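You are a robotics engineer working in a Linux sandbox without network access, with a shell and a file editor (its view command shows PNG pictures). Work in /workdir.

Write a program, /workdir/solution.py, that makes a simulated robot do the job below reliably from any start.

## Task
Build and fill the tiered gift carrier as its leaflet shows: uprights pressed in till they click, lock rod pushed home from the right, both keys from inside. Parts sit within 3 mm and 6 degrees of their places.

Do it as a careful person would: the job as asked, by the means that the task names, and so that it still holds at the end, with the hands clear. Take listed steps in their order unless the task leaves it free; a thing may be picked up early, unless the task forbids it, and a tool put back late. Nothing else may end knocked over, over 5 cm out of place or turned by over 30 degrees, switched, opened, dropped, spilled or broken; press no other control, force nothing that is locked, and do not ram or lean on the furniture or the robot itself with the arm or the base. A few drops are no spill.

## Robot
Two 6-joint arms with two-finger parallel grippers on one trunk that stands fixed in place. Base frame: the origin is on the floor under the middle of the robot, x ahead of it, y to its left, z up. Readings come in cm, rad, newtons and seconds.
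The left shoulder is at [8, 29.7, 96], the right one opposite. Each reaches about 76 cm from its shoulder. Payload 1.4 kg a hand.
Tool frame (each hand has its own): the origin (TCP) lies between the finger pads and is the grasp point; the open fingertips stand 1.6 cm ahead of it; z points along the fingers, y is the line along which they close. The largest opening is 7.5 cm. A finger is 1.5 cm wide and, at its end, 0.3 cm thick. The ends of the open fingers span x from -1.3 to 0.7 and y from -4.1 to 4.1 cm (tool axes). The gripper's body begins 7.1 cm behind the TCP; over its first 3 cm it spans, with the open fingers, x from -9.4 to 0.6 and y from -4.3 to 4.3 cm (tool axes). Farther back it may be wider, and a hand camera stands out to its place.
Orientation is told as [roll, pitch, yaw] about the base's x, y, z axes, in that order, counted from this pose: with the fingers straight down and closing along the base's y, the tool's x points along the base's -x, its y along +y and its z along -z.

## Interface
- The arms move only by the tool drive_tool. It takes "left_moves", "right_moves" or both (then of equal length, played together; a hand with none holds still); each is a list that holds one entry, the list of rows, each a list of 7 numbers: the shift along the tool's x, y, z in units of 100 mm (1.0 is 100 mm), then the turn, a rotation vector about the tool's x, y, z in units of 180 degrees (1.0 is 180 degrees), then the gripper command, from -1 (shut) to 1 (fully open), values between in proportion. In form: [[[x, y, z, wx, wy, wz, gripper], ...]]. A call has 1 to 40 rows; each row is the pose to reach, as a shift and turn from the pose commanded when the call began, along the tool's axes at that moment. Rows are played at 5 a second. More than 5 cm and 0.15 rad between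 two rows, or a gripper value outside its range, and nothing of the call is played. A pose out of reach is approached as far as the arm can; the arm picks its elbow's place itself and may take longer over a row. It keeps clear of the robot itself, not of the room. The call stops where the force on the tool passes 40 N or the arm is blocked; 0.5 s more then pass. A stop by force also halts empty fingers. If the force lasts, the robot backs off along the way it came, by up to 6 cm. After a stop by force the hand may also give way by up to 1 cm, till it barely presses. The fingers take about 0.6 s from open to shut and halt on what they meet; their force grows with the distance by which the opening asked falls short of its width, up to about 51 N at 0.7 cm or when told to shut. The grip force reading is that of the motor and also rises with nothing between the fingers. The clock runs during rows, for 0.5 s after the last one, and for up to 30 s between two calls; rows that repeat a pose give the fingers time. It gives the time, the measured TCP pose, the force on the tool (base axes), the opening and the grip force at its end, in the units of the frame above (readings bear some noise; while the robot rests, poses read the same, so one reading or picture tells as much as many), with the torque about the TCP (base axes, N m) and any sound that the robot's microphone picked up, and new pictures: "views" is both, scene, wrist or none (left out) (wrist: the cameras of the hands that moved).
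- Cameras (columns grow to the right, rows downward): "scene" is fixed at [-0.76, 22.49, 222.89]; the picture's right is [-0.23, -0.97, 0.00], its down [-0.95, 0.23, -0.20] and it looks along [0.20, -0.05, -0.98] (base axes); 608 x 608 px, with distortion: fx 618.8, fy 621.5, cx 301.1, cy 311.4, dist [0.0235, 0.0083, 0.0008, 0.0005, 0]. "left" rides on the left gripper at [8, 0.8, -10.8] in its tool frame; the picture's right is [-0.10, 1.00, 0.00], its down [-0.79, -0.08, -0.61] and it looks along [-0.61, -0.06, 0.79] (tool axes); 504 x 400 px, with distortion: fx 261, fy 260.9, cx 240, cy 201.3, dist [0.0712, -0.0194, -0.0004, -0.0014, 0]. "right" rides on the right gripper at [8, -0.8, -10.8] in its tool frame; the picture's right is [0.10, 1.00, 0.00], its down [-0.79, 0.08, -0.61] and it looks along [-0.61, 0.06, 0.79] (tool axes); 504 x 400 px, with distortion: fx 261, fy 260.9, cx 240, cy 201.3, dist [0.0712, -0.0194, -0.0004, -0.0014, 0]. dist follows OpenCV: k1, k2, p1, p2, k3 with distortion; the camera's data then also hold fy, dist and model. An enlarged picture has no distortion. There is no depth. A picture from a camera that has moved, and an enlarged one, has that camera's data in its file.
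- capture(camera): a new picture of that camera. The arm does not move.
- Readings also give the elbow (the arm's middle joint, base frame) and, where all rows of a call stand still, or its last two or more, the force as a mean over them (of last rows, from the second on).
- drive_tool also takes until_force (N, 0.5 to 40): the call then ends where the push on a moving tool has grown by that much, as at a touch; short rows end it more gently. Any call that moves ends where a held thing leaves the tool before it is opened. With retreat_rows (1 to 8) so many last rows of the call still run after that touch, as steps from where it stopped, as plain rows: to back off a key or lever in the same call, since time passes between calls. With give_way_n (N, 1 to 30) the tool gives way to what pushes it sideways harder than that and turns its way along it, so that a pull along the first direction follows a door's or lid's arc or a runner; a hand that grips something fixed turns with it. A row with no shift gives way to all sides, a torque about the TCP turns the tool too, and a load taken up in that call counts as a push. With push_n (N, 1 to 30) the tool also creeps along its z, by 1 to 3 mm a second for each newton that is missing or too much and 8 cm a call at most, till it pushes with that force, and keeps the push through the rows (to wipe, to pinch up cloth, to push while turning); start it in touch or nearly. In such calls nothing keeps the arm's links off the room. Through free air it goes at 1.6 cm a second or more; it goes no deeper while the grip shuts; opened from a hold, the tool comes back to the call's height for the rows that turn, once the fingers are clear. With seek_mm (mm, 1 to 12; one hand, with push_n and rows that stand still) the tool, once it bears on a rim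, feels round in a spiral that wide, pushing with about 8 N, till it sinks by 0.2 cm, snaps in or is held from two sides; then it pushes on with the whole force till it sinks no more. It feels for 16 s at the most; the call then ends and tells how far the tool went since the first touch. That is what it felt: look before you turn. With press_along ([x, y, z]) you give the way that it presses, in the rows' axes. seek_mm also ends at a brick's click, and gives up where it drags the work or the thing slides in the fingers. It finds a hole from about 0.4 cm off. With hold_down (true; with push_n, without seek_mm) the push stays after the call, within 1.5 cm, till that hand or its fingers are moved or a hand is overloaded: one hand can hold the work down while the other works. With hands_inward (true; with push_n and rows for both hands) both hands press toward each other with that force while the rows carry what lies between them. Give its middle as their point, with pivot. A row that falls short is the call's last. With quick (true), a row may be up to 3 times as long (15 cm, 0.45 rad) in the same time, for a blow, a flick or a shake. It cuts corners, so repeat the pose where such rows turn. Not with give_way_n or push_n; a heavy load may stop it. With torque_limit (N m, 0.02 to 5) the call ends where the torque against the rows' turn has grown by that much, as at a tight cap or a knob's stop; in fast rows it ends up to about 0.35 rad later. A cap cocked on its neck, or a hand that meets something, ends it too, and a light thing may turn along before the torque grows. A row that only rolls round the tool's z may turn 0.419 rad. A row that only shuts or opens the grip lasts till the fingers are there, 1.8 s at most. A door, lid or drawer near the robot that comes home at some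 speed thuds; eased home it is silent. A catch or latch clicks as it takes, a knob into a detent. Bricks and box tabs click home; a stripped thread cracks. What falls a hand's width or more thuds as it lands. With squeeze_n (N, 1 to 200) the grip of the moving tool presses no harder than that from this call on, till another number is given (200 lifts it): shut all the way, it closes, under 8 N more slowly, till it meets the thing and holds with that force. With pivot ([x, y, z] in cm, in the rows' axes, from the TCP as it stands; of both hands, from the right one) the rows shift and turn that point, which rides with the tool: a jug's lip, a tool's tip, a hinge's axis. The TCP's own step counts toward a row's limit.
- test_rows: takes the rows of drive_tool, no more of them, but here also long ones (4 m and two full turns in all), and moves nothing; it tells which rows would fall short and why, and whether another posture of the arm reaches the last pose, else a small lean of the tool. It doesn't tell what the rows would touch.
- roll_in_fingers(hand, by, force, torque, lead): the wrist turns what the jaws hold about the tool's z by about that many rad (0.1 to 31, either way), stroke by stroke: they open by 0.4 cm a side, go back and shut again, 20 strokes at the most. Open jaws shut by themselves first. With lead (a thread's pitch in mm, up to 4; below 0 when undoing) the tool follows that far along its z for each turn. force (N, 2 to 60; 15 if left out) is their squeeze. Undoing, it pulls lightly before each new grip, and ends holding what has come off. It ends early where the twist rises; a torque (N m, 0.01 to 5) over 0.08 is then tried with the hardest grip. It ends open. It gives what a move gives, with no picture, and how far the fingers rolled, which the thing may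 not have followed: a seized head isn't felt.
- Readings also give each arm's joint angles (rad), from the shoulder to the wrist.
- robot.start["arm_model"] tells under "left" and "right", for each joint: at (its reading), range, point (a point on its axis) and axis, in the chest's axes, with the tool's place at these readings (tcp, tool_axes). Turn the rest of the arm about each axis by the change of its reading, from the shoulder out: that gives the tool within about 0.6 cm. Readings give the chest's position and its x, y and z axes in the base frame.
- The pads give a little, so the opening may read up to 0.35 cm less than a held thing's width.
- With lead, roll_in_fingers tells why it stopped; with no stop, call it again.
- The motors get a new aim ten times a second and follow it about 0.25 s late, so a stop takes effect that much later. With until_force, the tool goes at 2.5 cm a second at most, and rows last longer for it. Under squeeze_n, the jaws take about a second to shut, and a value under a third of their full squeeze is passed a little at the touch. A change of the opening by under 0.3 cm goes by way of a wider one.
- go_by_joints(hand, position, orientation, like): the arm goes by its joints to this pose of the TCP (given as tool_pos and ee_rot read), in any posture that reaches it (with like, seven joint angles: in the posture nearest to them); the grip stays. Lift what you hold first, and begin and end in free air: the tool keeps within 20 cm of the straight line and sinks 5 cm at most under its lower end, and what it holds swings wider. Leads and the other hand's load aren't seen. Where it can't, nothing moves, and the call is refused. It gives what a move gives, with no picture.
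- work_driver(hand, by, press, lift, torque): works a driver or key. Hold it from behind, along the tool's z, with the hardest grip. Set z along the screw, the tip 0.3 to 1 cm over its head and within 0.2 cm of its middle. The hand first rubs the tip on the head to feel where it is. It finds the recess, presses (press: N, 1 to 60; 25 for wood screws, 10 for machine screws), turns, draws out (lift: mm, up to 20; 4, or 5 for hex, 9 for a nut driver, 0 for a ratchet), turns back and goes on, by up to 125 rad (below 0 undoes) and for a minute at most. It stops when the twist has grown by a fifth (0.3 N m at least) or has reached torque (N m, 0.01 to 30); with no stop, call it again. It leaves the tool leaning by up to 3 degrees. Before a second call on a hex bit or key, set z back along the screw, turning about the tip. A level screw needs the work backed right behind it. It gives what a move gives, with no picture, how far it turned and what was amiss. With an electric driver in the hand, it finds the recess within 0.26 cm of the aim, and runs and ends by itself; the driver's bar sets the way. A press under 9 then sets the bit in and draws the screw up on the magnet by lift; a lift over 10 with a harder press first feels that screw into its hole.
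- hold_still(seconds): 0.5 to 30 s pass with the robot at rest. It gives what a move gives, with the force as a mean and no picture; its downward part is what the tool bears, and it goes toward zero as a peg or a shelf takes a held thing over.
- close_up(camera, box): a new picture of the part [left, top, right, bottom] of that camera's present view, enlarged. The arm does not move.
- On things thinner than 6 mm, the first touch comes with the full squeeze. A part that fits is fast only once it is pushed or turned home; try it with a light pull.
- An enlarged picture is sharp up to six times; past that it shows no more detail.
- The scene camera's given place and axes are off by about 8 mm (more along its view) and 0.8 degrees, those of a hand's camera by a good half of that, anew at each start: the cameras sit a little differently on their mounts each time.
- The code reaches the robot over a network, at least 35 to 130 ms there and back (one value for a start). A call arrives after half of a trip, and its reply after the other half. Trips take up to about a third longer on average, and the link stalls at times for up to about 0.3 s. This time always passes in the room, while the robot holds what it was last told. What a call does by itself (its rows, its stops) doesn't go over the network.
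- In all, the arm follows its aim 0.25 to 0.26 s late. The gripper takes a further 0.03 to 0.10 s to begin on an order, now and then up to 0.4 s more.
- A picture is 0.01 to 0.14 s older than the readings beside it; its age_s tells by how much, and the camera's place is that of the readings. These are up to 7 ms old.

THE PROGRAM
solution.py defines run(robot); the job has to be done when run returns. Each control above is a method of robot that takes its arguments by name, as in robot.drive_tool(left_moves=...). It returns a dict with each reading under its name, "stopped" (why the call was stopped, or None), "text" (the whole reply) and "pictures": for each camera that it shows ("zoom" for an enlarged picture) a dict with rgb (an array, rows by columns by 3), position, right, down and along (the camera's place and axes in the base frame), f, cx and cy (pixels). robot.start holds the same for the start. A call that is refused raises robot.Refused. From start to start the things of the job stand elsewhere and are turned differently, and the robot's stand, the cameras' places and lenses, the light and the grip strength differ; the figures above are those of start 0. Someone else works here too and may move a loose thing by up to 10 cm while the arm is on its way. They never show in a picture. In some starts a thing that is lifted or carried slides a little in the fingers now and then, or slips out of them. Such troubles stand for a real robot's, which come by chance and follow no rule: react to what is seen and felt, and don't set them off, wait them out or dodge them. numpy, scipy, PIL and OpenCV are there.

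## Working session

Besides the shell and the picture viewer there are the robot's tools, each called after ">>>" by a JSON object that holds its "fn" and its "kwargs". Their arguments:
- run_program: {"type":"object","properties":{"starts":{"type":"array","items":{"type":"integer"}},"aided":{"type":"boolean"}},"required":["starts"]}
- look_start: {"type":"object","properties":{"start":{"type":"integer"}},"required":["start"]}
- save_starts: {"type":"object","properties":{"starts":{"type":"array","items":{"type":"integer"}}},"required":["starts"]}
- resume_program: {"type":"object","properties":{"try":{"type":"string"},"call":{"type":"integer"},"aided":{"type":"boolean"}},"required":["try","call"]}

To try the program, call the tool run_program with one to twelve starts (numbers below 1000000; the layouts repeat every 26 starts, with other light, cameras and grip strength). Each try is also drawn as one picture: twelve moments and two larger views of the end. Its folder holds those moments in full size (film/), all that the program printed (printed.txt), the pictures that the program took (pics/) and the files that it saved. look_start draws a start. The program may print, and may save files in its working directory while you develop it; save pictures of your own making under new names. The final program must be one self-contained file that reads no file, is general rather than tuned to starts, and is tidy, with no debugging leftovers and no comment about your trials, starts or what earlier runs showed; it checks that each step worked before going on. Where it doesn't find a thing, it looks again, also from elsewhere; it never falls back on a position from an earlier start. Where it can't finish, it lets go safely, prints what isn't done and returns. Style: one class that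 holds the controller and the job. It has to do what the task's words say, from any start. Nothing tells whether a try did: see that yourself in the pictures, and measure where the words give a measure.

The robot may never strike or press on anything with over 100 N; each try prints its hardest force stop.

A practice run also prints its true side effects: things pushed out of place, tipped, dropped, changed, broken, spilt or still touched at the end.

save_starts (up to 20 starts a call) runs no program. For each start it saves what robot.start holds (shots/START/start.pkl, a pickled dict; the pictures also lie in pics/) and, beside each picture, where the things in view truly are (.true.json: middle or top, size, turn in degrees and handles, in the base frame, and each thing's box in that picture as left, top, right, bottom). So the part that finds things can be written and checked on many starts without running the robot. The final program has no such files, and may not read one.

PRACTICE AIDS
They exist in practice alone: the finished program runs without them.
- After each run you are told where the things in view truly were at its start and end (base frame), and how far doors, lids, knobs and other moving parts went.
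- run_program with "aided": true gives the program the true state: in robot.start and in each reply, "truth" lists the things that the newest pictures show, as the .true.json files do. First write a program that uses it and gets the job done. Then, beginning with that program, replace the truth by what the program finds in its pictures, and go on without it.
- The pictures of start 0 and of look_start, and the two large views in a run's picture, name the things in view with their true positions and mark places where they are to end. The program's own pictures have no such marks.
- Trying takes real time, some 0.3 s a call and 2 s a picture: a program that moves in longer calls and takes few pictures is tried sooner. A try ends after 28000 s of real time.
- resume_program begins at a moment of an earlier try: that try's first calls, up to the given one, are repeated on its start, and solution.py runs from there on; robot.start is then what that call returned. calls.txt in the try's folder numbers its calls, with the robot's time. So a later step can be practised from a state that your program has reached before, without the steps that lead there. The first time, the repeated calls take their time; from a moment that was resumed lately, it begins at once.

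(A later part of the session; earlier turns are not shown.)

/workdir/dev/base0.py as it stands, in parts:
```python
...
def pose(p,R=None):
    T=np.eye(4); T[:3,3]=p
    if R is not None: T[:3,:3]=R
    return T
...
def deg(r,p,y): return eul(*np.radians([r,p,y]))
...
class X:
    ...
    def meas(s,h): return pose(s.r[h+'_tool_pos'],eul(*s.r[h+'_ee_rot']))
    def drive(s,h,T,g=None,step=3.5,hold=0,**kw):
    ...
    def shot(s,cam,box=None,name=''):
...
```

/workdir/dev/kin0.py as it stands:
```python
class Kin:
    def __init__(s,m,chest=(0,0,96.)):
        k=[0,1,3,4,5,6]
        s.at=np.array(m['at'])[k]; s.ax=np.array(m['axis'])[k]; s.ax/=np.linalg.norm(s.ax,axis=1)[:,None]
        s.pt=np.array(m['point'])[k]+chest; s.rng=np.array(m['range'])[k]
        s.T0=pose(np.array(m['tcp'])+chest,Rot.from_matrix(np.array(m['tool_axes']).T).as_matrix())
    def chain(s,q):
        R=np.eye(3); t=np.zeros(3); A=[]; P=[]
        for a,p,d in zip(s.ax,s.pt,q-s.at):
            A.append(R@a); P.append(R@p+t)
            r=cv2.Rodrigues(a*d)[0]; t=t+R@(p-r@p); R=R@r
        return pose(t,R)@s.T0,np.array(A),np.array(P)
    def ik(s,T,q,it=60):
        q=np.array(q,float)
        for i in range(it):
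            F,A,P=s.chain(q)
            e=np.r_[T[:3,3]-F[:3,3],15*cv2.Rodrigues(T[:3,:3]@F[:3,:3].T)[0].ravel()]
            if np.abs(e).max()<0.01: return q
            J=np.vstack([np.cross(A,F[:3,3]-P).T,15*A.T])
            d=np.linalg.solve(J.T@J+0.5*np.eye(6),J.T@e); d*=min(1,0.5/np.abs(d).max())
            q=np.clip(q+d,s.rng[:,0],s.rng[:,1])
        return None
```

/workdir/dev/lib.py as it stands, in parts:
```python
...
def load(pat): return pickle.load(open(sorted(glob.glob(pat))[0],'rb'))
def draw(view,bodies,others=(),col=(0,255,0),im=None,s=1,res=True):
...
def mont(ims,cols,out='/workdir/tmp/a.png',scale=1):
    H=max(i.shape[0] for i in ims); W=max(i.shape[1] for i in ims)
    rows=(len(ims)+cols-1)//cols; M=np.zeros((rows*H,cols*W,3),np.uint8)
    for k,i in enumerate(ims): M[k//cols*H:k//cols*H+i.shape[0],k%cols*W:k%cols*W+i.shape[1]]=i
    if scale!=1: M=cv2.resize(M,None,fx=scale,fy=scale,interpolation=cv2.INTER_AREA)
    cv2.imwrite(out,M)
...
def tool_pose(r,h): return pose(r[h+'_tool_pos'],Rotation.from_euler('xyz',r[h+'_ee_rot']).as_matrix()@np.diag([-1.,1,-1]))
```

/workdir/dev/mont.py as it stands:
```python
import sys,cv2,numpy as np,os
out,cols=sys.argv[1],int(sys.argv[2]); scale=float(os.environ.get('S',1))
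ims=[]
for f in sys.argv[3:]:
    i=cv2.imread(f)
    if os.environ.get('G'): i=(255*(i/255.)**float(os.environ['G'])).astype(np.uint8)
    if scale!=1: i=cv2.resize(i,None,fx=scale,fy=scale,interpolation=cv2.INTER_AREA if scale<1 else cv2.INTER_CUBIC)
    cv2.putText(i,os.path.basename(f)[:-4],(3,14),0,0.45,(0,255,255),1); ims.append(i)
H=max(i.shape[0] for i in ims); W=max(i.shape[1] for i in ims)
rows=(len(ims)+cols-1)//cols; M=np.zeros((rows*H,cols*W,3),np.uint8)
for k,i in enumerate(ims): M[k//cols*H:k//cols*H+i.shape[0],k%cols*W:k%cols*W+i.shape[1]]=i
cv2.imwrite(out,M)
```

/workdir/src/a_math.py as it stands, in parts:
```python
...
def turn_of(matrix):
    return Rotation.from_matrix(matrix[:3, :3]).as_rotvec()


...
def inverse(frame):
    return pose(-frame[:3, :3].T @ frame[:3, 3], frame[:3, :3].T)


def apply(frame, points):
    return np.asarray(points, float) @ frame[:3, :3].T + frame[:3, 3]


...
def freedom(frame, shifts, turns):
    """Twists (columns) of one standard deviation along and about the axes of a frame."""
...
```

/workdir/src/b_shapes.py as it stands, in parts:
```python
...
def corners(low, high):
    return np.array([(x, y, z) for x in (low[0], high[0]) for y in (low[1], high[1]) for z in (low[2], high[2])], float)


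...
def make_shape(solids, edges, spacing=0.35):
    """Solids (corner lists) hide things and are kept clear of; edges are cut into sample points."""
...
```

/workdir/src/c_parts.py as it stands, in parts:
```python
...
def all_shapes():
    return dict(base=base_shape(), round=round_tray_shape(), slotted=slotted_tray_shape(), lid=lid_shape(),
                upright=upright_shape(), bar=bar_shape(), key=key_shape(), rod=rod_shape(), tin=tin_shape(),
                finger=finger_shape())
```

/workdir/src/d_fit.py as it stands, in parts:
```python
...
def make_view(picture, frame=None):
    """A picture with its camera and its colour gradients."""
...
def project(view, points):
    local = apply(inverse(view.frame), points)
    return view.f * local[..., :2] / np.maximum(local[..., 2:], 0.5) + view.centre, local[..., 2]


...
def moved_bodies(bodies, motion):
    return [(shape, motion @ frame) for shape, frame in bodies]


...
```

View /workdir/tmp/a.png

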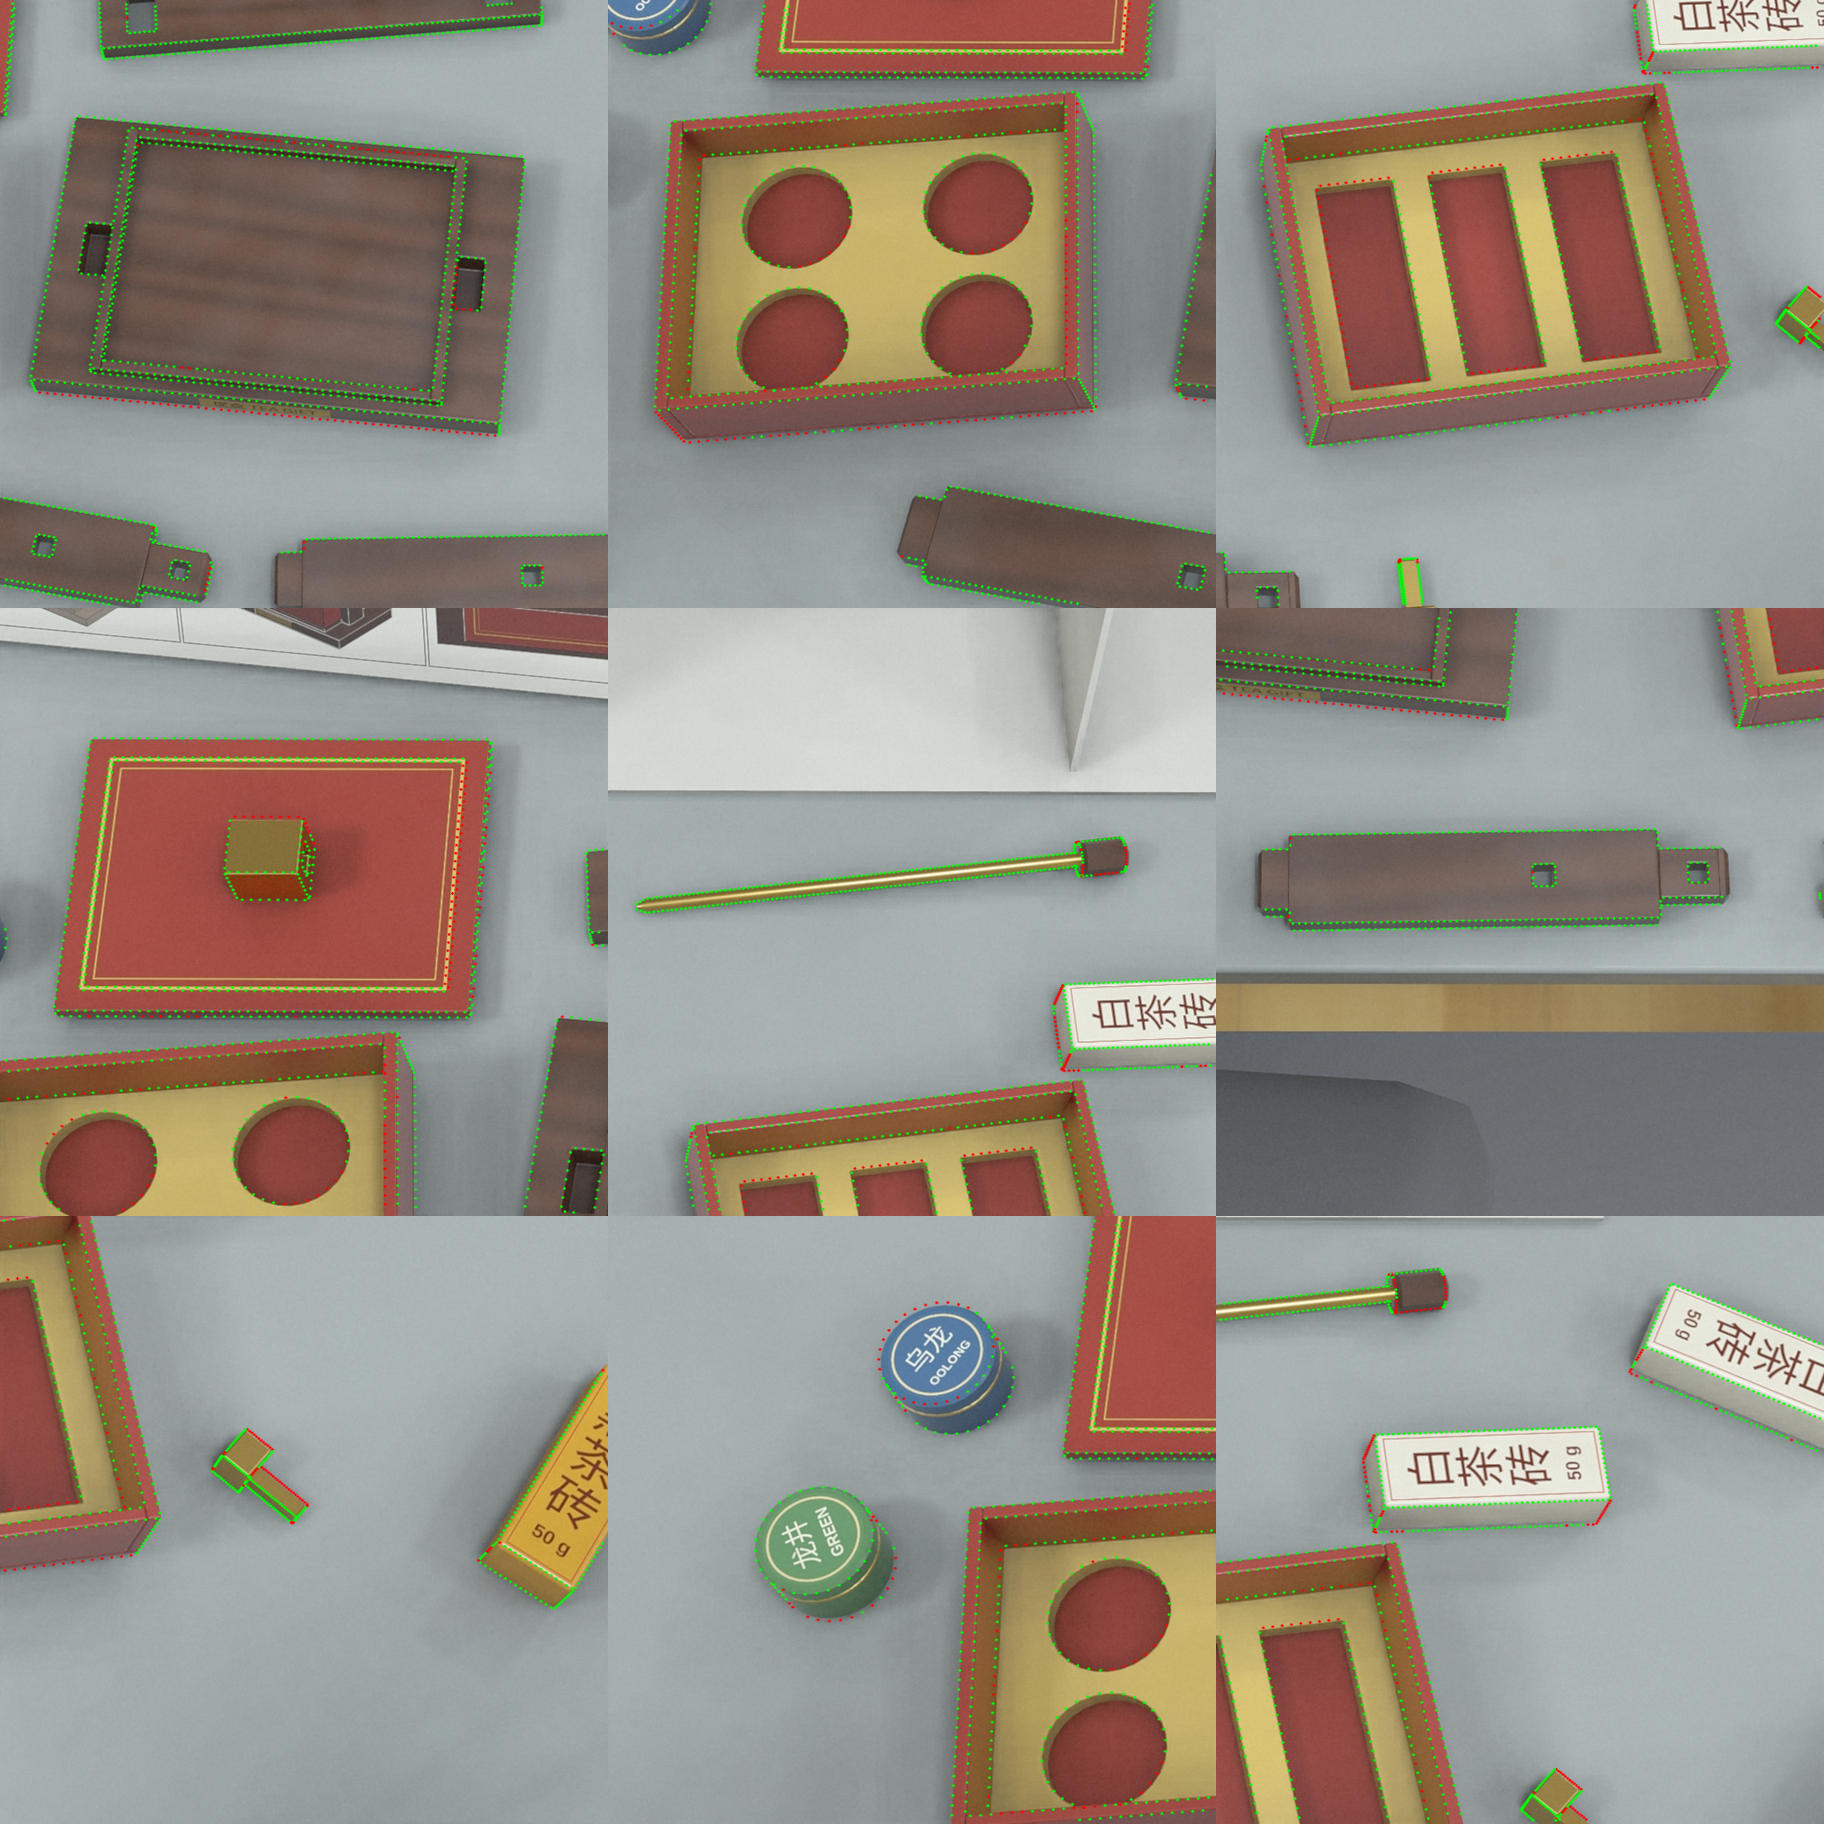

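```bash
cd /workdir; cat > tmp/t2.py <<'EOF'
exec(open('dev/lib.py').read())
S=all_shapes(); D='runs/005_start4/'
C,things=pickle.load(open('tmp/scene4.pkl','rb'))
def grip(op):
    so=[corners((-9.4,-5,-12),(0.6,5,-6.2))]
    for s in (-1,1):
        y=s*op/2
        so.append(np.array([(-1.3,y,1.6),(0.7,y,1.6),(-1.3,y+s*.4,1.6),(.7,y+s*.4,1.6),(1,y,-6.5),(-9,y,-6.5),(1,y+s*3,-6.5),(-9,y+s*3,-6.5)]))
    return make_shape(so,[])
ims=[];res=[]
for f in sorted(glob.glob(D+'s*.pkl'))[13:46]:
    d=load(f); h=d['cam']; n=f.split('/')[-1][:-4]
    if 'lo_' in n or 'uplo' in n or 'grip' in n: continue
    T=tool_pose(d['r'],h); v=make_view(d['pic'])
    B=[(S[k],F) for k,F in things if not (k=='slotted' and int(n[1:3])>=38)]
    O=[(grip(d['r'][h+'_opening']),T)]
    t=time.time(); r=fit([v],B,freedom(T,0.8,3),O)
    if r is None: continue
    Tt=inverse(r.motion)@T; E=inverse(T)@Tt
    print(n,'%.1fs m %.2f'%(time.time()-t,r.match),'world d',Tt[:3,3]-T[:3,3],'w',np.round(turn_of(Tt@inverse(T))/DEG,1),'tool w',np.round(turn_of(E)/DEG,1),np.array(d['r'][h+'_joint angles'])[[0,1,3,4,5,6]])
    ims.append(draw(v,moved_bodies(B,r.motion),O)); res.append((f,inverse(r.motion)@v.frame,r.match))
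pickle.dump(res,open('tmp/hand4.pkl','wb'))
mont(ims[:24:2],4,scale=0.8)
EOF
python3 tmp/t2.py
```

```text
s13_left_base0 0.5s m 0.90 world d [-0.456  0.463  0.621] w [-0.6  0.1 -2.4] tool w [0.6 0.1 2.4] [0.733 0.808 0.92  1.407 1.557 0.73 ]
s14_left_base1 0.4s m 0.89 world d [-0.735  0.71   0.377] w [ 0.1  0.2 -2.7] tool w [0.6 0.2 2.7] [0.796 0.66  1.504 0.803 1.754 0.782]
s15_left_base2 0.3s m 0.89 world d [-0.852  0.72  -0.015] w [ 1.5  0.4 -2.3] tool w [-0.1  0.4  2.8] [1.054 0.431 2.004 0.403 2.051 0.977]
s16_left_base3 0.3s m 0.91 world d [-0.131  0.751  0.426] w [-0.1 -0.9 -2.7] tool w [ 0.4 -0.3  2.8] [ 0.607  0.475  1.559  0.792  1.365 -0.251]
s17_left_base4 0.4s m 0.89 world d [0.202 0.715 0.404] w [-1.  -1.6 -2.2] tool w [ 0.1 -0.9  2.7] [ 0.433  0.471  1.845  0.567  1.009 -0.871]
s18_left_base5 0.3s m 0.94 world d [-0.761  0.26   0.497] w [ 0.   0.5 -2.5] tool w [0.2 0.7 2.4] [0.674 0.775 0.738 1.45  1.703 1.18 ]
s19_left_base6 0.3s m 0.93 world d [-0.938  0.077  0.271] w [ 0.8  0.4 -2.7] tool w [-0.7  0.6  2.7] [0.738 0.597 1.393 0.752 1.691 1.895]
s22_hi_round 0.4s m 0.85 world d [-0.432  0.183  0.807] w [-0.7 -0.2 -2.3] tool w [ 0.7 -0.2  2.3] [0.201 0.536 1.613 1.012 1.573 0.202]
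s23_lid 0.5s m 0.88 world d [0.353 0.874 0.718] w [-1.  -1.2 -2.1] tool w [ 0.4 -1.4  2.2] [-0.173  0.593  1.653  0.754  1.016 -1.422]
s24_knob 1.3s m 0.73 world d [0.291 1.104 0.544] w [-1.4 -1.6 -2.3] tool w [ 0.3 -2.   2.4] [-0.173  0.593  1.653  0.754  1.016 -1.422]
s25_up 0.7s m 0.83 world d [-0.304  0.463  0.632] w [-1.  -0.2 -2.2] tool w [ 0.8 -0.2  2.3] [0.553 0.464 1.862 0.902 1.518 0.548]
s26_up_b 0.3s m 0.91 world d [-0.305  0.292  0.586] w [-0.1 -0.1 -1.9] tool w [-0.1 -0.1  1.9] [0.553 0.464 1.862 0.902 1.518 0.548]
s27_up_t 0.2s m 0.93 world d [-0.233  0.515  0.59 ] w [-1.3  0.2 -2.2] tool w [1.  0.2 2.3] [0.553 0.464 1.862 0.902 1.518 0.548]
s31_right_base0 0.3s m 0.89 world d [-0.536  0.014  0.611] w [-1.1 -0.8 -1.1] tool w [ 1.1 -0.8  1. ] [0.698 0.717 1.087 1.326 1.567 0.698]
s32_right_base1 0.4s m 0.82 world d [-0.697 -0.126  0.372] w [-0.8 -0.7 -1.1] tool w [ 1.1 -0.7  0.8] [0.771 0.604 1.592 0.761 1.754 0.752]
s33_right_base2 0.4s m 0.73 world d [-0.71  -0.129  0.056] w [-0.6 -1.1 -0.5] tool w [ 0.8 -1.1  0.1] [1.054 0.363 2.1   0.37  2.079 0.972]
s34_right_base3 0.7s m 0.86 world d [-0.617 -0.843  0.33 ] w [-0.8  0.3 -0.8] tool w [0.5 0.7 0.8] [ 0.581  0.401  1.653  0.759  1.365 -0.286]
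s35_right_base4 0.3s m 0.83 world d [-0.266 -1.088  0.064] w [-1.   1.  -0.6] tool w [-0.3  1.   1.1] [ 0.4    0.414  1.922  0.546  1.009 -0.918]
s36_right_base5 0.2s m 0.89 world d [-0.5    0.173  0.465] w [-0.9 -0.6 -1. ] tool w [ 0.6 -1.1  0.8] [0.66  0.614 1.007 1.321 1.716 1.166]
s37_right_base6 0.2s m 0.94 world d [-0.239  0.293  0.349] w [-1.3 -0.6 -1.5] tool w [-0.1 -1.9  0.7] [0.723 0.506 1.532 0.677 1.7   1.876]
s38_hi_slot 0.2s m 0.73 world d [-0.152 -0.007  0.113] w [ 0.1  0.2 -0.5] tool w [-0.1  0.2  0.5] [0.056 0.393 1.826 0.857 1.573 0.058]
s39_key_a 0.2s m 0.74 world d [-0.743 -0.003  1.29 ] w [-2.1  0.2 -1.3] tool w [2.1 0.2 1.4] [0.227 0.223 2.344 0.59  1.567 0.223]
s40_key_b 0.2s m 0.66 world d [-0.417 -1.243  0.666] w [-2.4 -0.7 -0.7] tool w [1.3 2.2 0.3] [-0.026  0.079  2.538  0.55   1.054 -1.424]
s45_own_shut 0.6s m 0.90 world d [-0.041 -0.943  0.809] w [-1.  0. -1.] tool w [0. 1. 1.] [ 0.726  0.492  1.33   1.337  1.557 -0.756]
```

View /workdir/tmp/a.png

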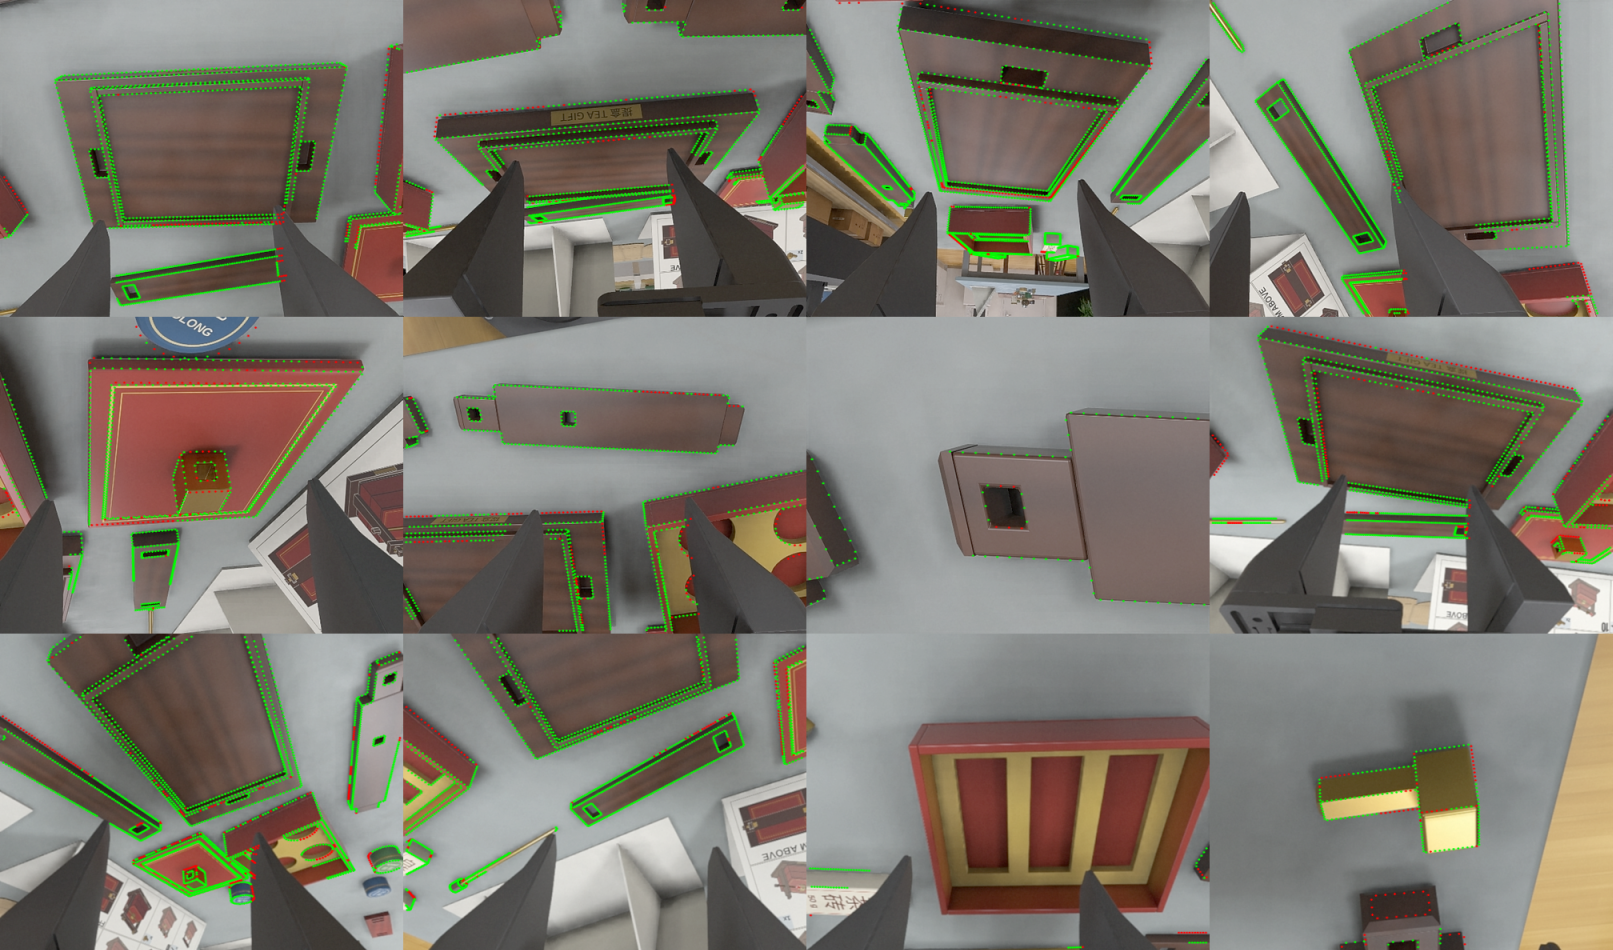

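```bash
cd /workdir; cat dev/base0.py dev/kin0.py > solution.py; cat >> solution.py <<'EOF'
def run(robot):
    x=X(robot)
    K={h:Kin(robot.start['arm_model'][h]) for h in ('left','right')}
    def campose(p): return pose(p['position'],np.array([p['right'],p['down'],p['along']]).T)
    cams=robot.start['pictures']
    HC={h:np.linalg.inv(x.meas(h))@campose(cams[h]) for h in ('left','right')}
    def zoom(cam,P,rad,name):
        p=cams[cam]; C=campose(p) if cam=='scene' else x.meas(cam)@HC[cam]
        c=np.linalg.inv(C)@np.r_[P,1]; u=p['f']*c[0]/c[2]+p['cx']; v=p['f']*c[1]/c[2]+p['cy']
        H,W=p['rgb'].shape[:2]; hw=min(max(p['f']*rad/c[2],W/12),W/2); hh=hw*H/W
        u=np.clip(u,hw,W-hw); v=np.clip(v,hh,H-hh)
        x.shot(cam,[int(u-hw),int(v-hh),int(u+hw),int(v+hh)],name)
    def goT(h,T):
        if K[h].ik(T,K[h].at) is None: print('no ik',h,np.round(T[:3,3])); return False
        x.drive(h,T,hold=2); return True
    def mk(p,r,pp,y): return pose(p,Rot.from_euler('y',pp,degrees=True).as_matrix()@Rot.from_euler('x',r,degrees=True).as_matrix()@deg(0,0,y))
    def go(h,p,r,pp,y): return goT(h,mk(p,r,pp,y))
    go('left',[20,62,100],0,0,40); go('right',[30,-30,105],0,0,0)
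    S=cams['scene']['position']; P=np.array([36,0,108.])
    d=P+[0,-8,0]-S; d/=np.linalg.norm(d); z=np.array([0.25,1,0]); z-=z@d*d; z/=np.linalg.norm(z)
    for n,xa in (('x',d),('y',np.cross(z,d)),('y2',-np.cross(z,d))):
        if n=='y2': goT('right',pose(P,np.array([d,np.cross(z,d),z]).T))
        if goT('right',pose(P,np.array([xa,np.cross(z,xa),z]).T)):
            zoom('scene',P-10*z,17,'g_'+n); zoom('scene',P-3*z,7,'gt_'+n)
            if n=='x':
                x.drive('right',x.cmd['right'],g=-1,hold=4); zoom('scene',P-10*z,17,'g_shut'); zoom('scene',P-3*z,7,'gt_shut'); x.drive('right',x.cmd['right'],g=1,hold=4)
    goT('right',pose(P,np.array([d,np.cross(z,d),z]).T))
    go('right',[30,-30,105],0,0,0); go('right',[20,-55,100],0,0,-30)
    go('left',[34,62,84],0,0,30)
    for g in (1,0,-1):
        x.drive('left',x.cmd['left'],g=g,hold=4); x.shot('left',[120,130,360,320],'own%d'%g); x.shot('left',[0,0,504,400],'ownfull%d'%g)
    x.drive('left',x.cmd['left'],g=1,hold=4)
    go('left',[36,58,86],0,0,0); go('left',[36,54,84],-30,0,-80)
    if go('left',[36,50,79],-40,0,-90): zoom('left',[38,30,76],9,'lowtray'); zoom('left',[43,36.5,75],4,'lowtin'); zoom('left',[53,28,75],6,'lowlid')
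    go('left',[36,50,88],-30,0,-80); go('left',[43,38,86],0,-10,-10); zoom('left',[43,36.5,76],4,'tin'); zoom('left',[50.4,33,76],4,'tin2')
    rng=np.random.default_rng(0)
    for h,sg in (('left',1),('right',-1)):
        go(h,[30,sg*30,100],0,0,0); n=0
        while n<14:
            T=mk([rng.uniform(28,50),sg*rng.uniform(-12,35),rng.uniform(88,98)],rng.uniform(-35,35),rng.uniform(-35,5),rng.uniform(-90,90))
            C=T@HC[h]; a=C[:3,2]-0.35*C[:3,1]; hit=C[:3,3]+a*(75-C[2,3])/a[2]
            if a[2]>-0.55 or not(30<hit[0]<52 and abs(hit[1])<30): continue
            q=K[h].ik(T,K[h].at)
            if q is None or (np.minimum(q-K[h].rng[:,0],K[h].rng[:,1]-q)<0.15).any() or q[2]<0.6 or C[0,3]<18: continue
            q0=np.array(x.r[h+'_joint angles'])[[0,1,3,4,5,6]]
            mid=K[h].chain((q+q0)/2)[0]; mid[2,3]=max(mid[2,3],92); goT(h,mid)
            goT(h,T); x.shot(h,[40,0,460,330],'cal%s%d'%(h,n)); n+=1
        if h=='left': go(h,[30,sg*30,100],0,0,0); go('left',[20,62,100],0,0,40)
    go('right',[45,-35,95],0,-10,0)
    if go('right',[54,-38,83],0,-25,20): zoom('right',[57,-37.5,74.7],3,'rodhead'); zoom('right',[48.9,-39.2,75],7,'fing')
    if go('right',[53,-45,83],25,-15,70): zoom('right',[57,-37.5,74.7],3,'rodhead2'); zoom('right',[48.9,-39.2,75],7,'fing2')
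EOF
```

```text
(no output)
```

>>> {"fn": "run_program", "kwargs": {"starts": [4], "aided": true}}

```text
start 4: the program ran to its end; ended at 180 s after 124 calls; force stops 0; side effects: none; picture: runs/006_start4/film.png
truly, at the start (base frame, cm): carrier base middle [39.0, -1.0, 75.2], turned -96.0 degrees; round-welled tray middle [38.1, 22.0, 76.2], turned -85.0 degrees; slotted tray middle [37.9, -27.7, 76.2], turned -83.0 degrees; little tea tin middle [26.5, 36.2, 75.3], turned -44.0 degrees; little tea tin middle [50.4, 33.1, 75.3], turned -32.0 degrees; little tea tin middle [43.0, 36.5, 75.3], turned 28.0 degrees; wrapped tea finger middle [48.9, -39.2, 75.1], turned 3.0 degrees; wrapped tea finger middle [35.4, -52.1, 75.1], turned -126.0 degrees; wrapped tea finger middle [53.5, -49.8, 75.1], turned 154.0 degrees; carrier lid middle [53.0, 20.5, 75.7], turned -90.0 degrees; lock rod middle [55.9, -27.8, 74.5], turned -84.0 degrees; carrier handle bar middle [53.2, -2.4, 74.6], turned -85.0 degrees; brass handle key middle [24.8, -24.2, 74.8], turned 4.0 degrees; brass handle key middle [35.6, -41.1, 74.8], turned -133.0 degrees; carrier upright middle [26.3, 11.1, 74.6], turned -102.0 degrees; carrier upright middle [24.6, -10.5, 74.6], turned -90.0 degrees
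truly, at the end (base frame, cm): carrier base middle [39.0, -1.0, 75.2], turned -96.0 degrees; round-welled tray middle [38.1, 22.0, 76.2], turned -85.0 degrees; slotted tray middle [37.9, -27.7, 76.2], turned -83.0 degrees; little tea tin middle [26.5, 36.2, 75.3], turned -44.0 degrees; little tea tin middle [28.7, 47.6, 75.3], turned 47.0 degrees; little tea tin middle [50.4, 33.1, 75.3], turned -32.0 degrees; little tea tin middle [43.0, 36.5, 75.3], turned 28.0 degrees; wrapped tea finger middle [48.9, -39.2, 75.1], turned 3.0 degrees; wrapped tea finger middle [53.5, -49.8, 75.1], turned 154.0 degrees; carrier lid middle [53.0, 20.5, 75.7], turned -90.0 degrees; lock rod middle [55.9, -27.8, 74.5], turned -84.0 degrees; carrier handle bar middle [53.2, -2.4, 74.6], turned -85.0 degrees; brass handle key middle [24.8, -24.2, 74.8], turned 4.0 degrees; brass handle key middle [35.6, -41.1, 74.8], turned -133.0 degrees; carrier upright middle [26.3, 11.1, 74.6], turned -102.0 degrees; carrier upright middle [24.6, -10.5, 74.6], turned -90.0 degrees
no ik right [ 30. -30. 105.]
no ik right [ 36.   0. 108.]
no ik right [ 30. -30. 105.]
no ik left [36. 54. 84.]
no ik left [36. 50. 79.]
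no ik left [36. 50. 88.]
```

```bash
cd /workdir; ls runs/006_start4/*.png | xargs -n1 basename | grep -v cal | tr '\n' ' '; cat > tmp/t3.py <<'EOF'
exec(open('dev/lib.py').read())
C,things=pickle.load(open('tmp/scene4.pkl','rb'))
D='runs/006_start4/'
def plane(d,ax,lo,hi,s):
    T=tool_pose(d['r'],'right'); v=make_view(d['pic'],C)
    a,b=np.meshgrid(lo[0]+(np.arange(int((hi[0]-lo[0])*s)))/s,lo[1]+np.arange(int((hi[1]-lo[1])*s))/s)
    P=np.zeros(a.shape+(3,)); P[...,2]=a; P[...,ax]=b
    u=project(v,apply(T,P))[0].astype('f')
    im=cv2.remap(v.rgb[...,::-1],u,None,cv2.INTER_CUBIC); im=(255*(im/255.)**0.55).astype(np.uint8); g=im.copy()
    st=2 if s<40 else 1
    for k in range(lo[0],hi[0],st): cv2.line(g,(int((k-lo[0])*s),0),(int((k-lo[0])*s),9999),(0,255,255),1); cv2.putText(im,str(k),(int((k-lo[0])*s)+2,12),0,.4,(0,0,255))
    for k in range(lo[1],hi[1],st): cv2.line(g,(0,int((k-lo[1])*s)),(9999,int((k-lo[1])*s)),(0,255,255),1); cv2.putText(im,str(k),(2,int((k-lo[1])*s)-2),0,.4,(0,0,255))
    print(apply(inverse(T),C[:3,3]))
    return cv2.addWeighted(im,.8,g,.2,0)
ims=[]
for n,ax in (('x',1),('shut',1),('y',0),('y2',0)):
    if glob.glob(D+'s*_g_%s.pkl'%n):
        ims.append(plane(load(D+'s*_g_%s.pkl'%n),ax,(-26,-14),(4,12),24)); ims.append(plane(load(D+'s*_gt_%s.pkl'%n),ax,(-9,-7),(3,5),52))
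mont(ims,2)
EOF
python3 tmp/t3.py
```

```text
film.png s00_g_x.png s01_gt_x.png s02_g_shut.png s03_gt_shut.png s04_g_y.png s05_gt_y.png s06_own1.png s07_ownfull1.png s08_own0.png s09_ownfull0.png s10_own-1.png s11_ownfull-1.png s12_tin.png s13_tin2.png s42_rodhead.png s43_fing.png s44_rodhead2.png s45_fing2.png [-90.925  -1.783  -8.268]
[-90.925  -1.783  -8.268]
[-90.881  -1.761  -8.166]
[-90.881  -1.761  -8.166]
[-2.456 90.596 -8.073]
[-2.456 90.596 -8.073]
```

View /workdir/tmp/a.png

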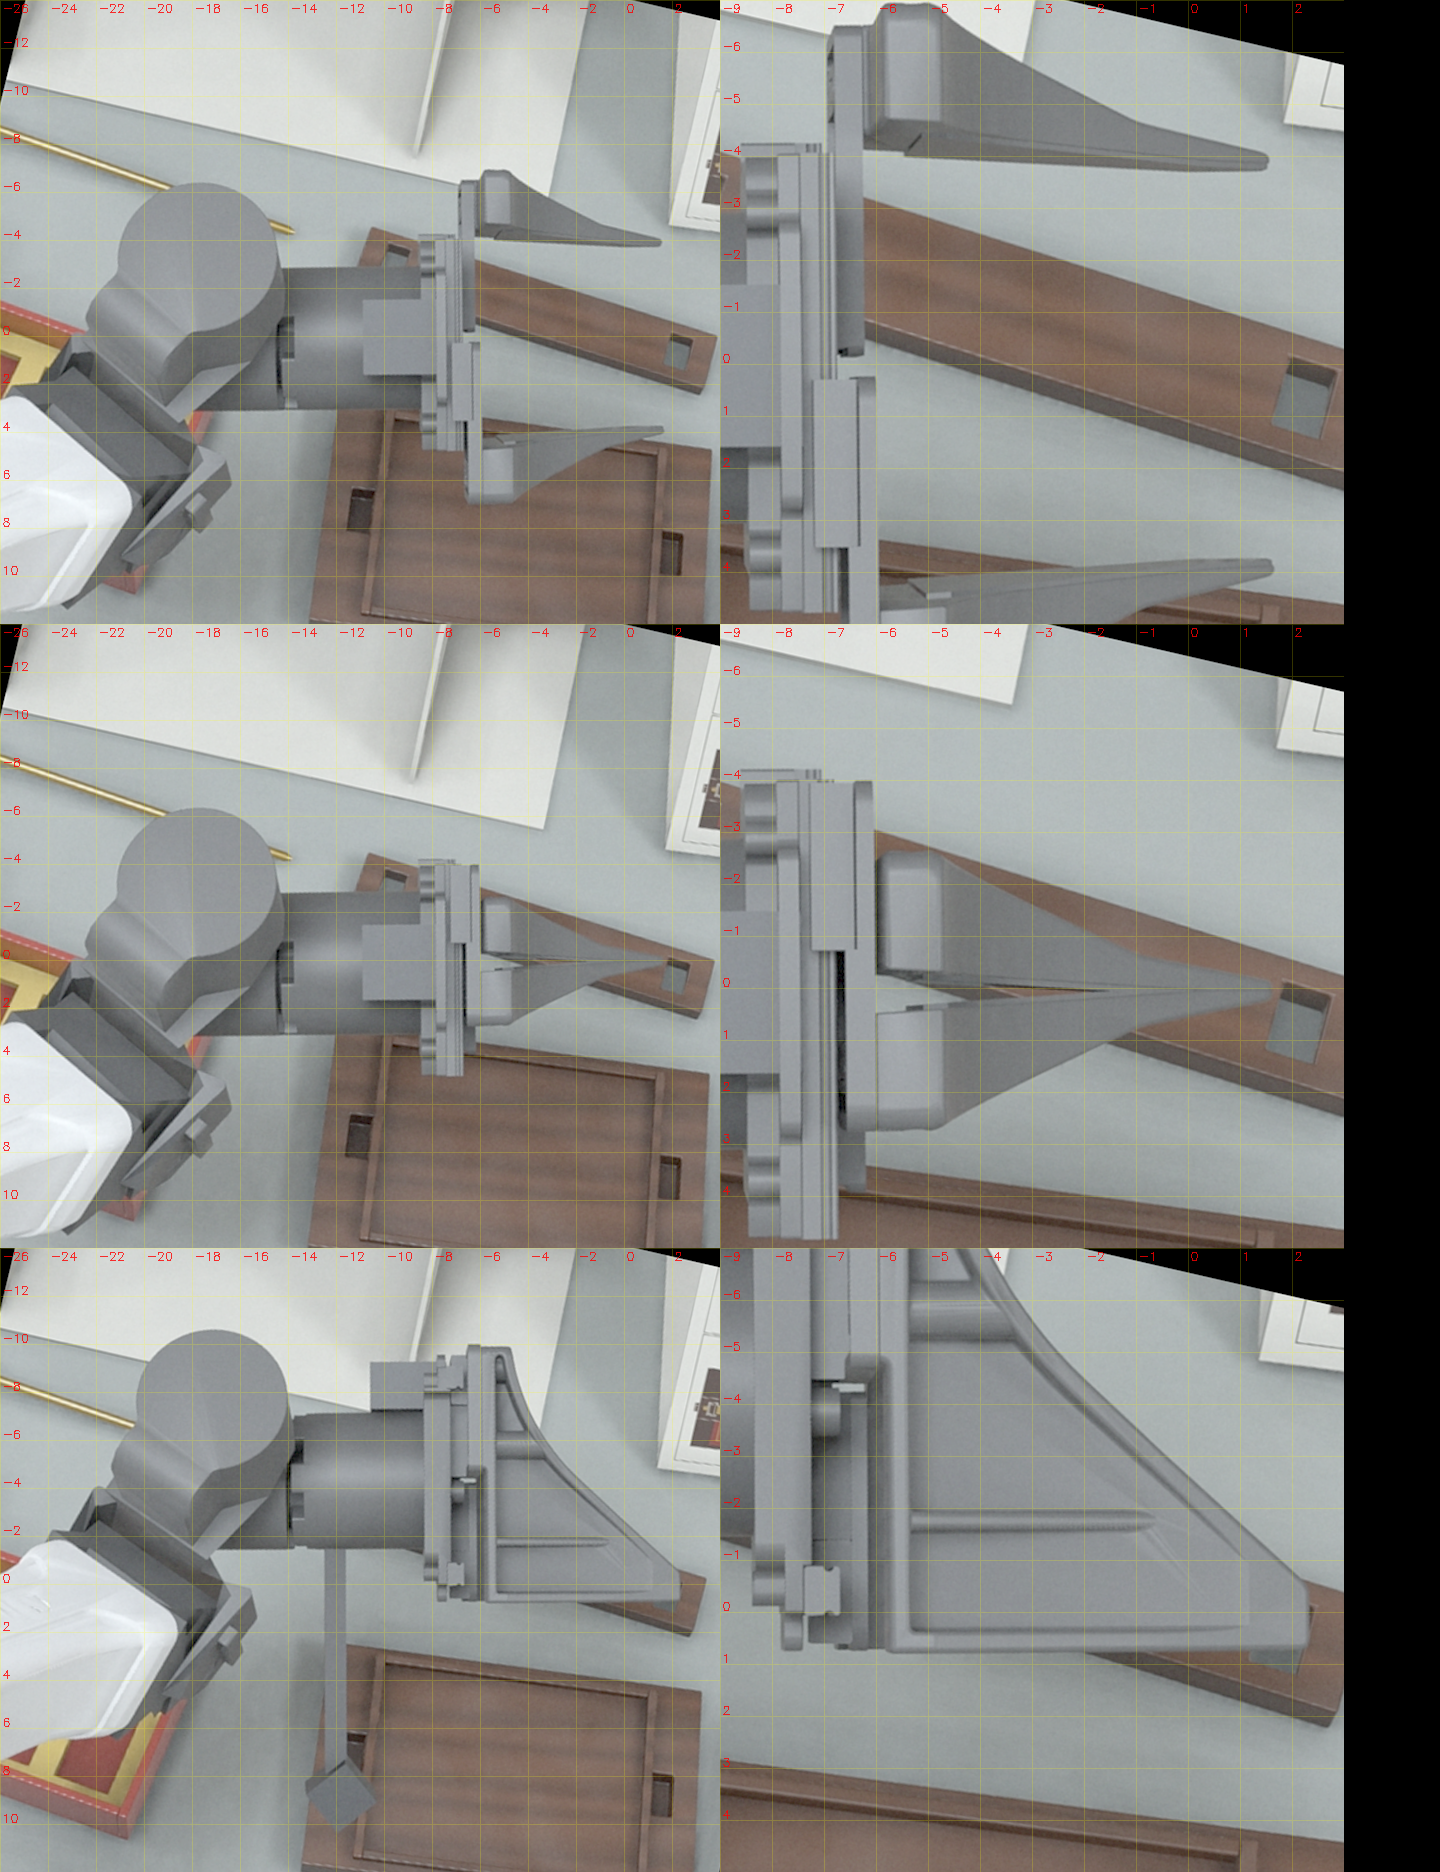

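```bash
cd /workdir/runs/006_start4; G=0.7 python3 ../../dev/mont.py ../../tmp/a.png 3 s06*png s08*png s10*png s12*png s42*png s44*png s43*png s45*png s13*png
```

```text
(no output)
```

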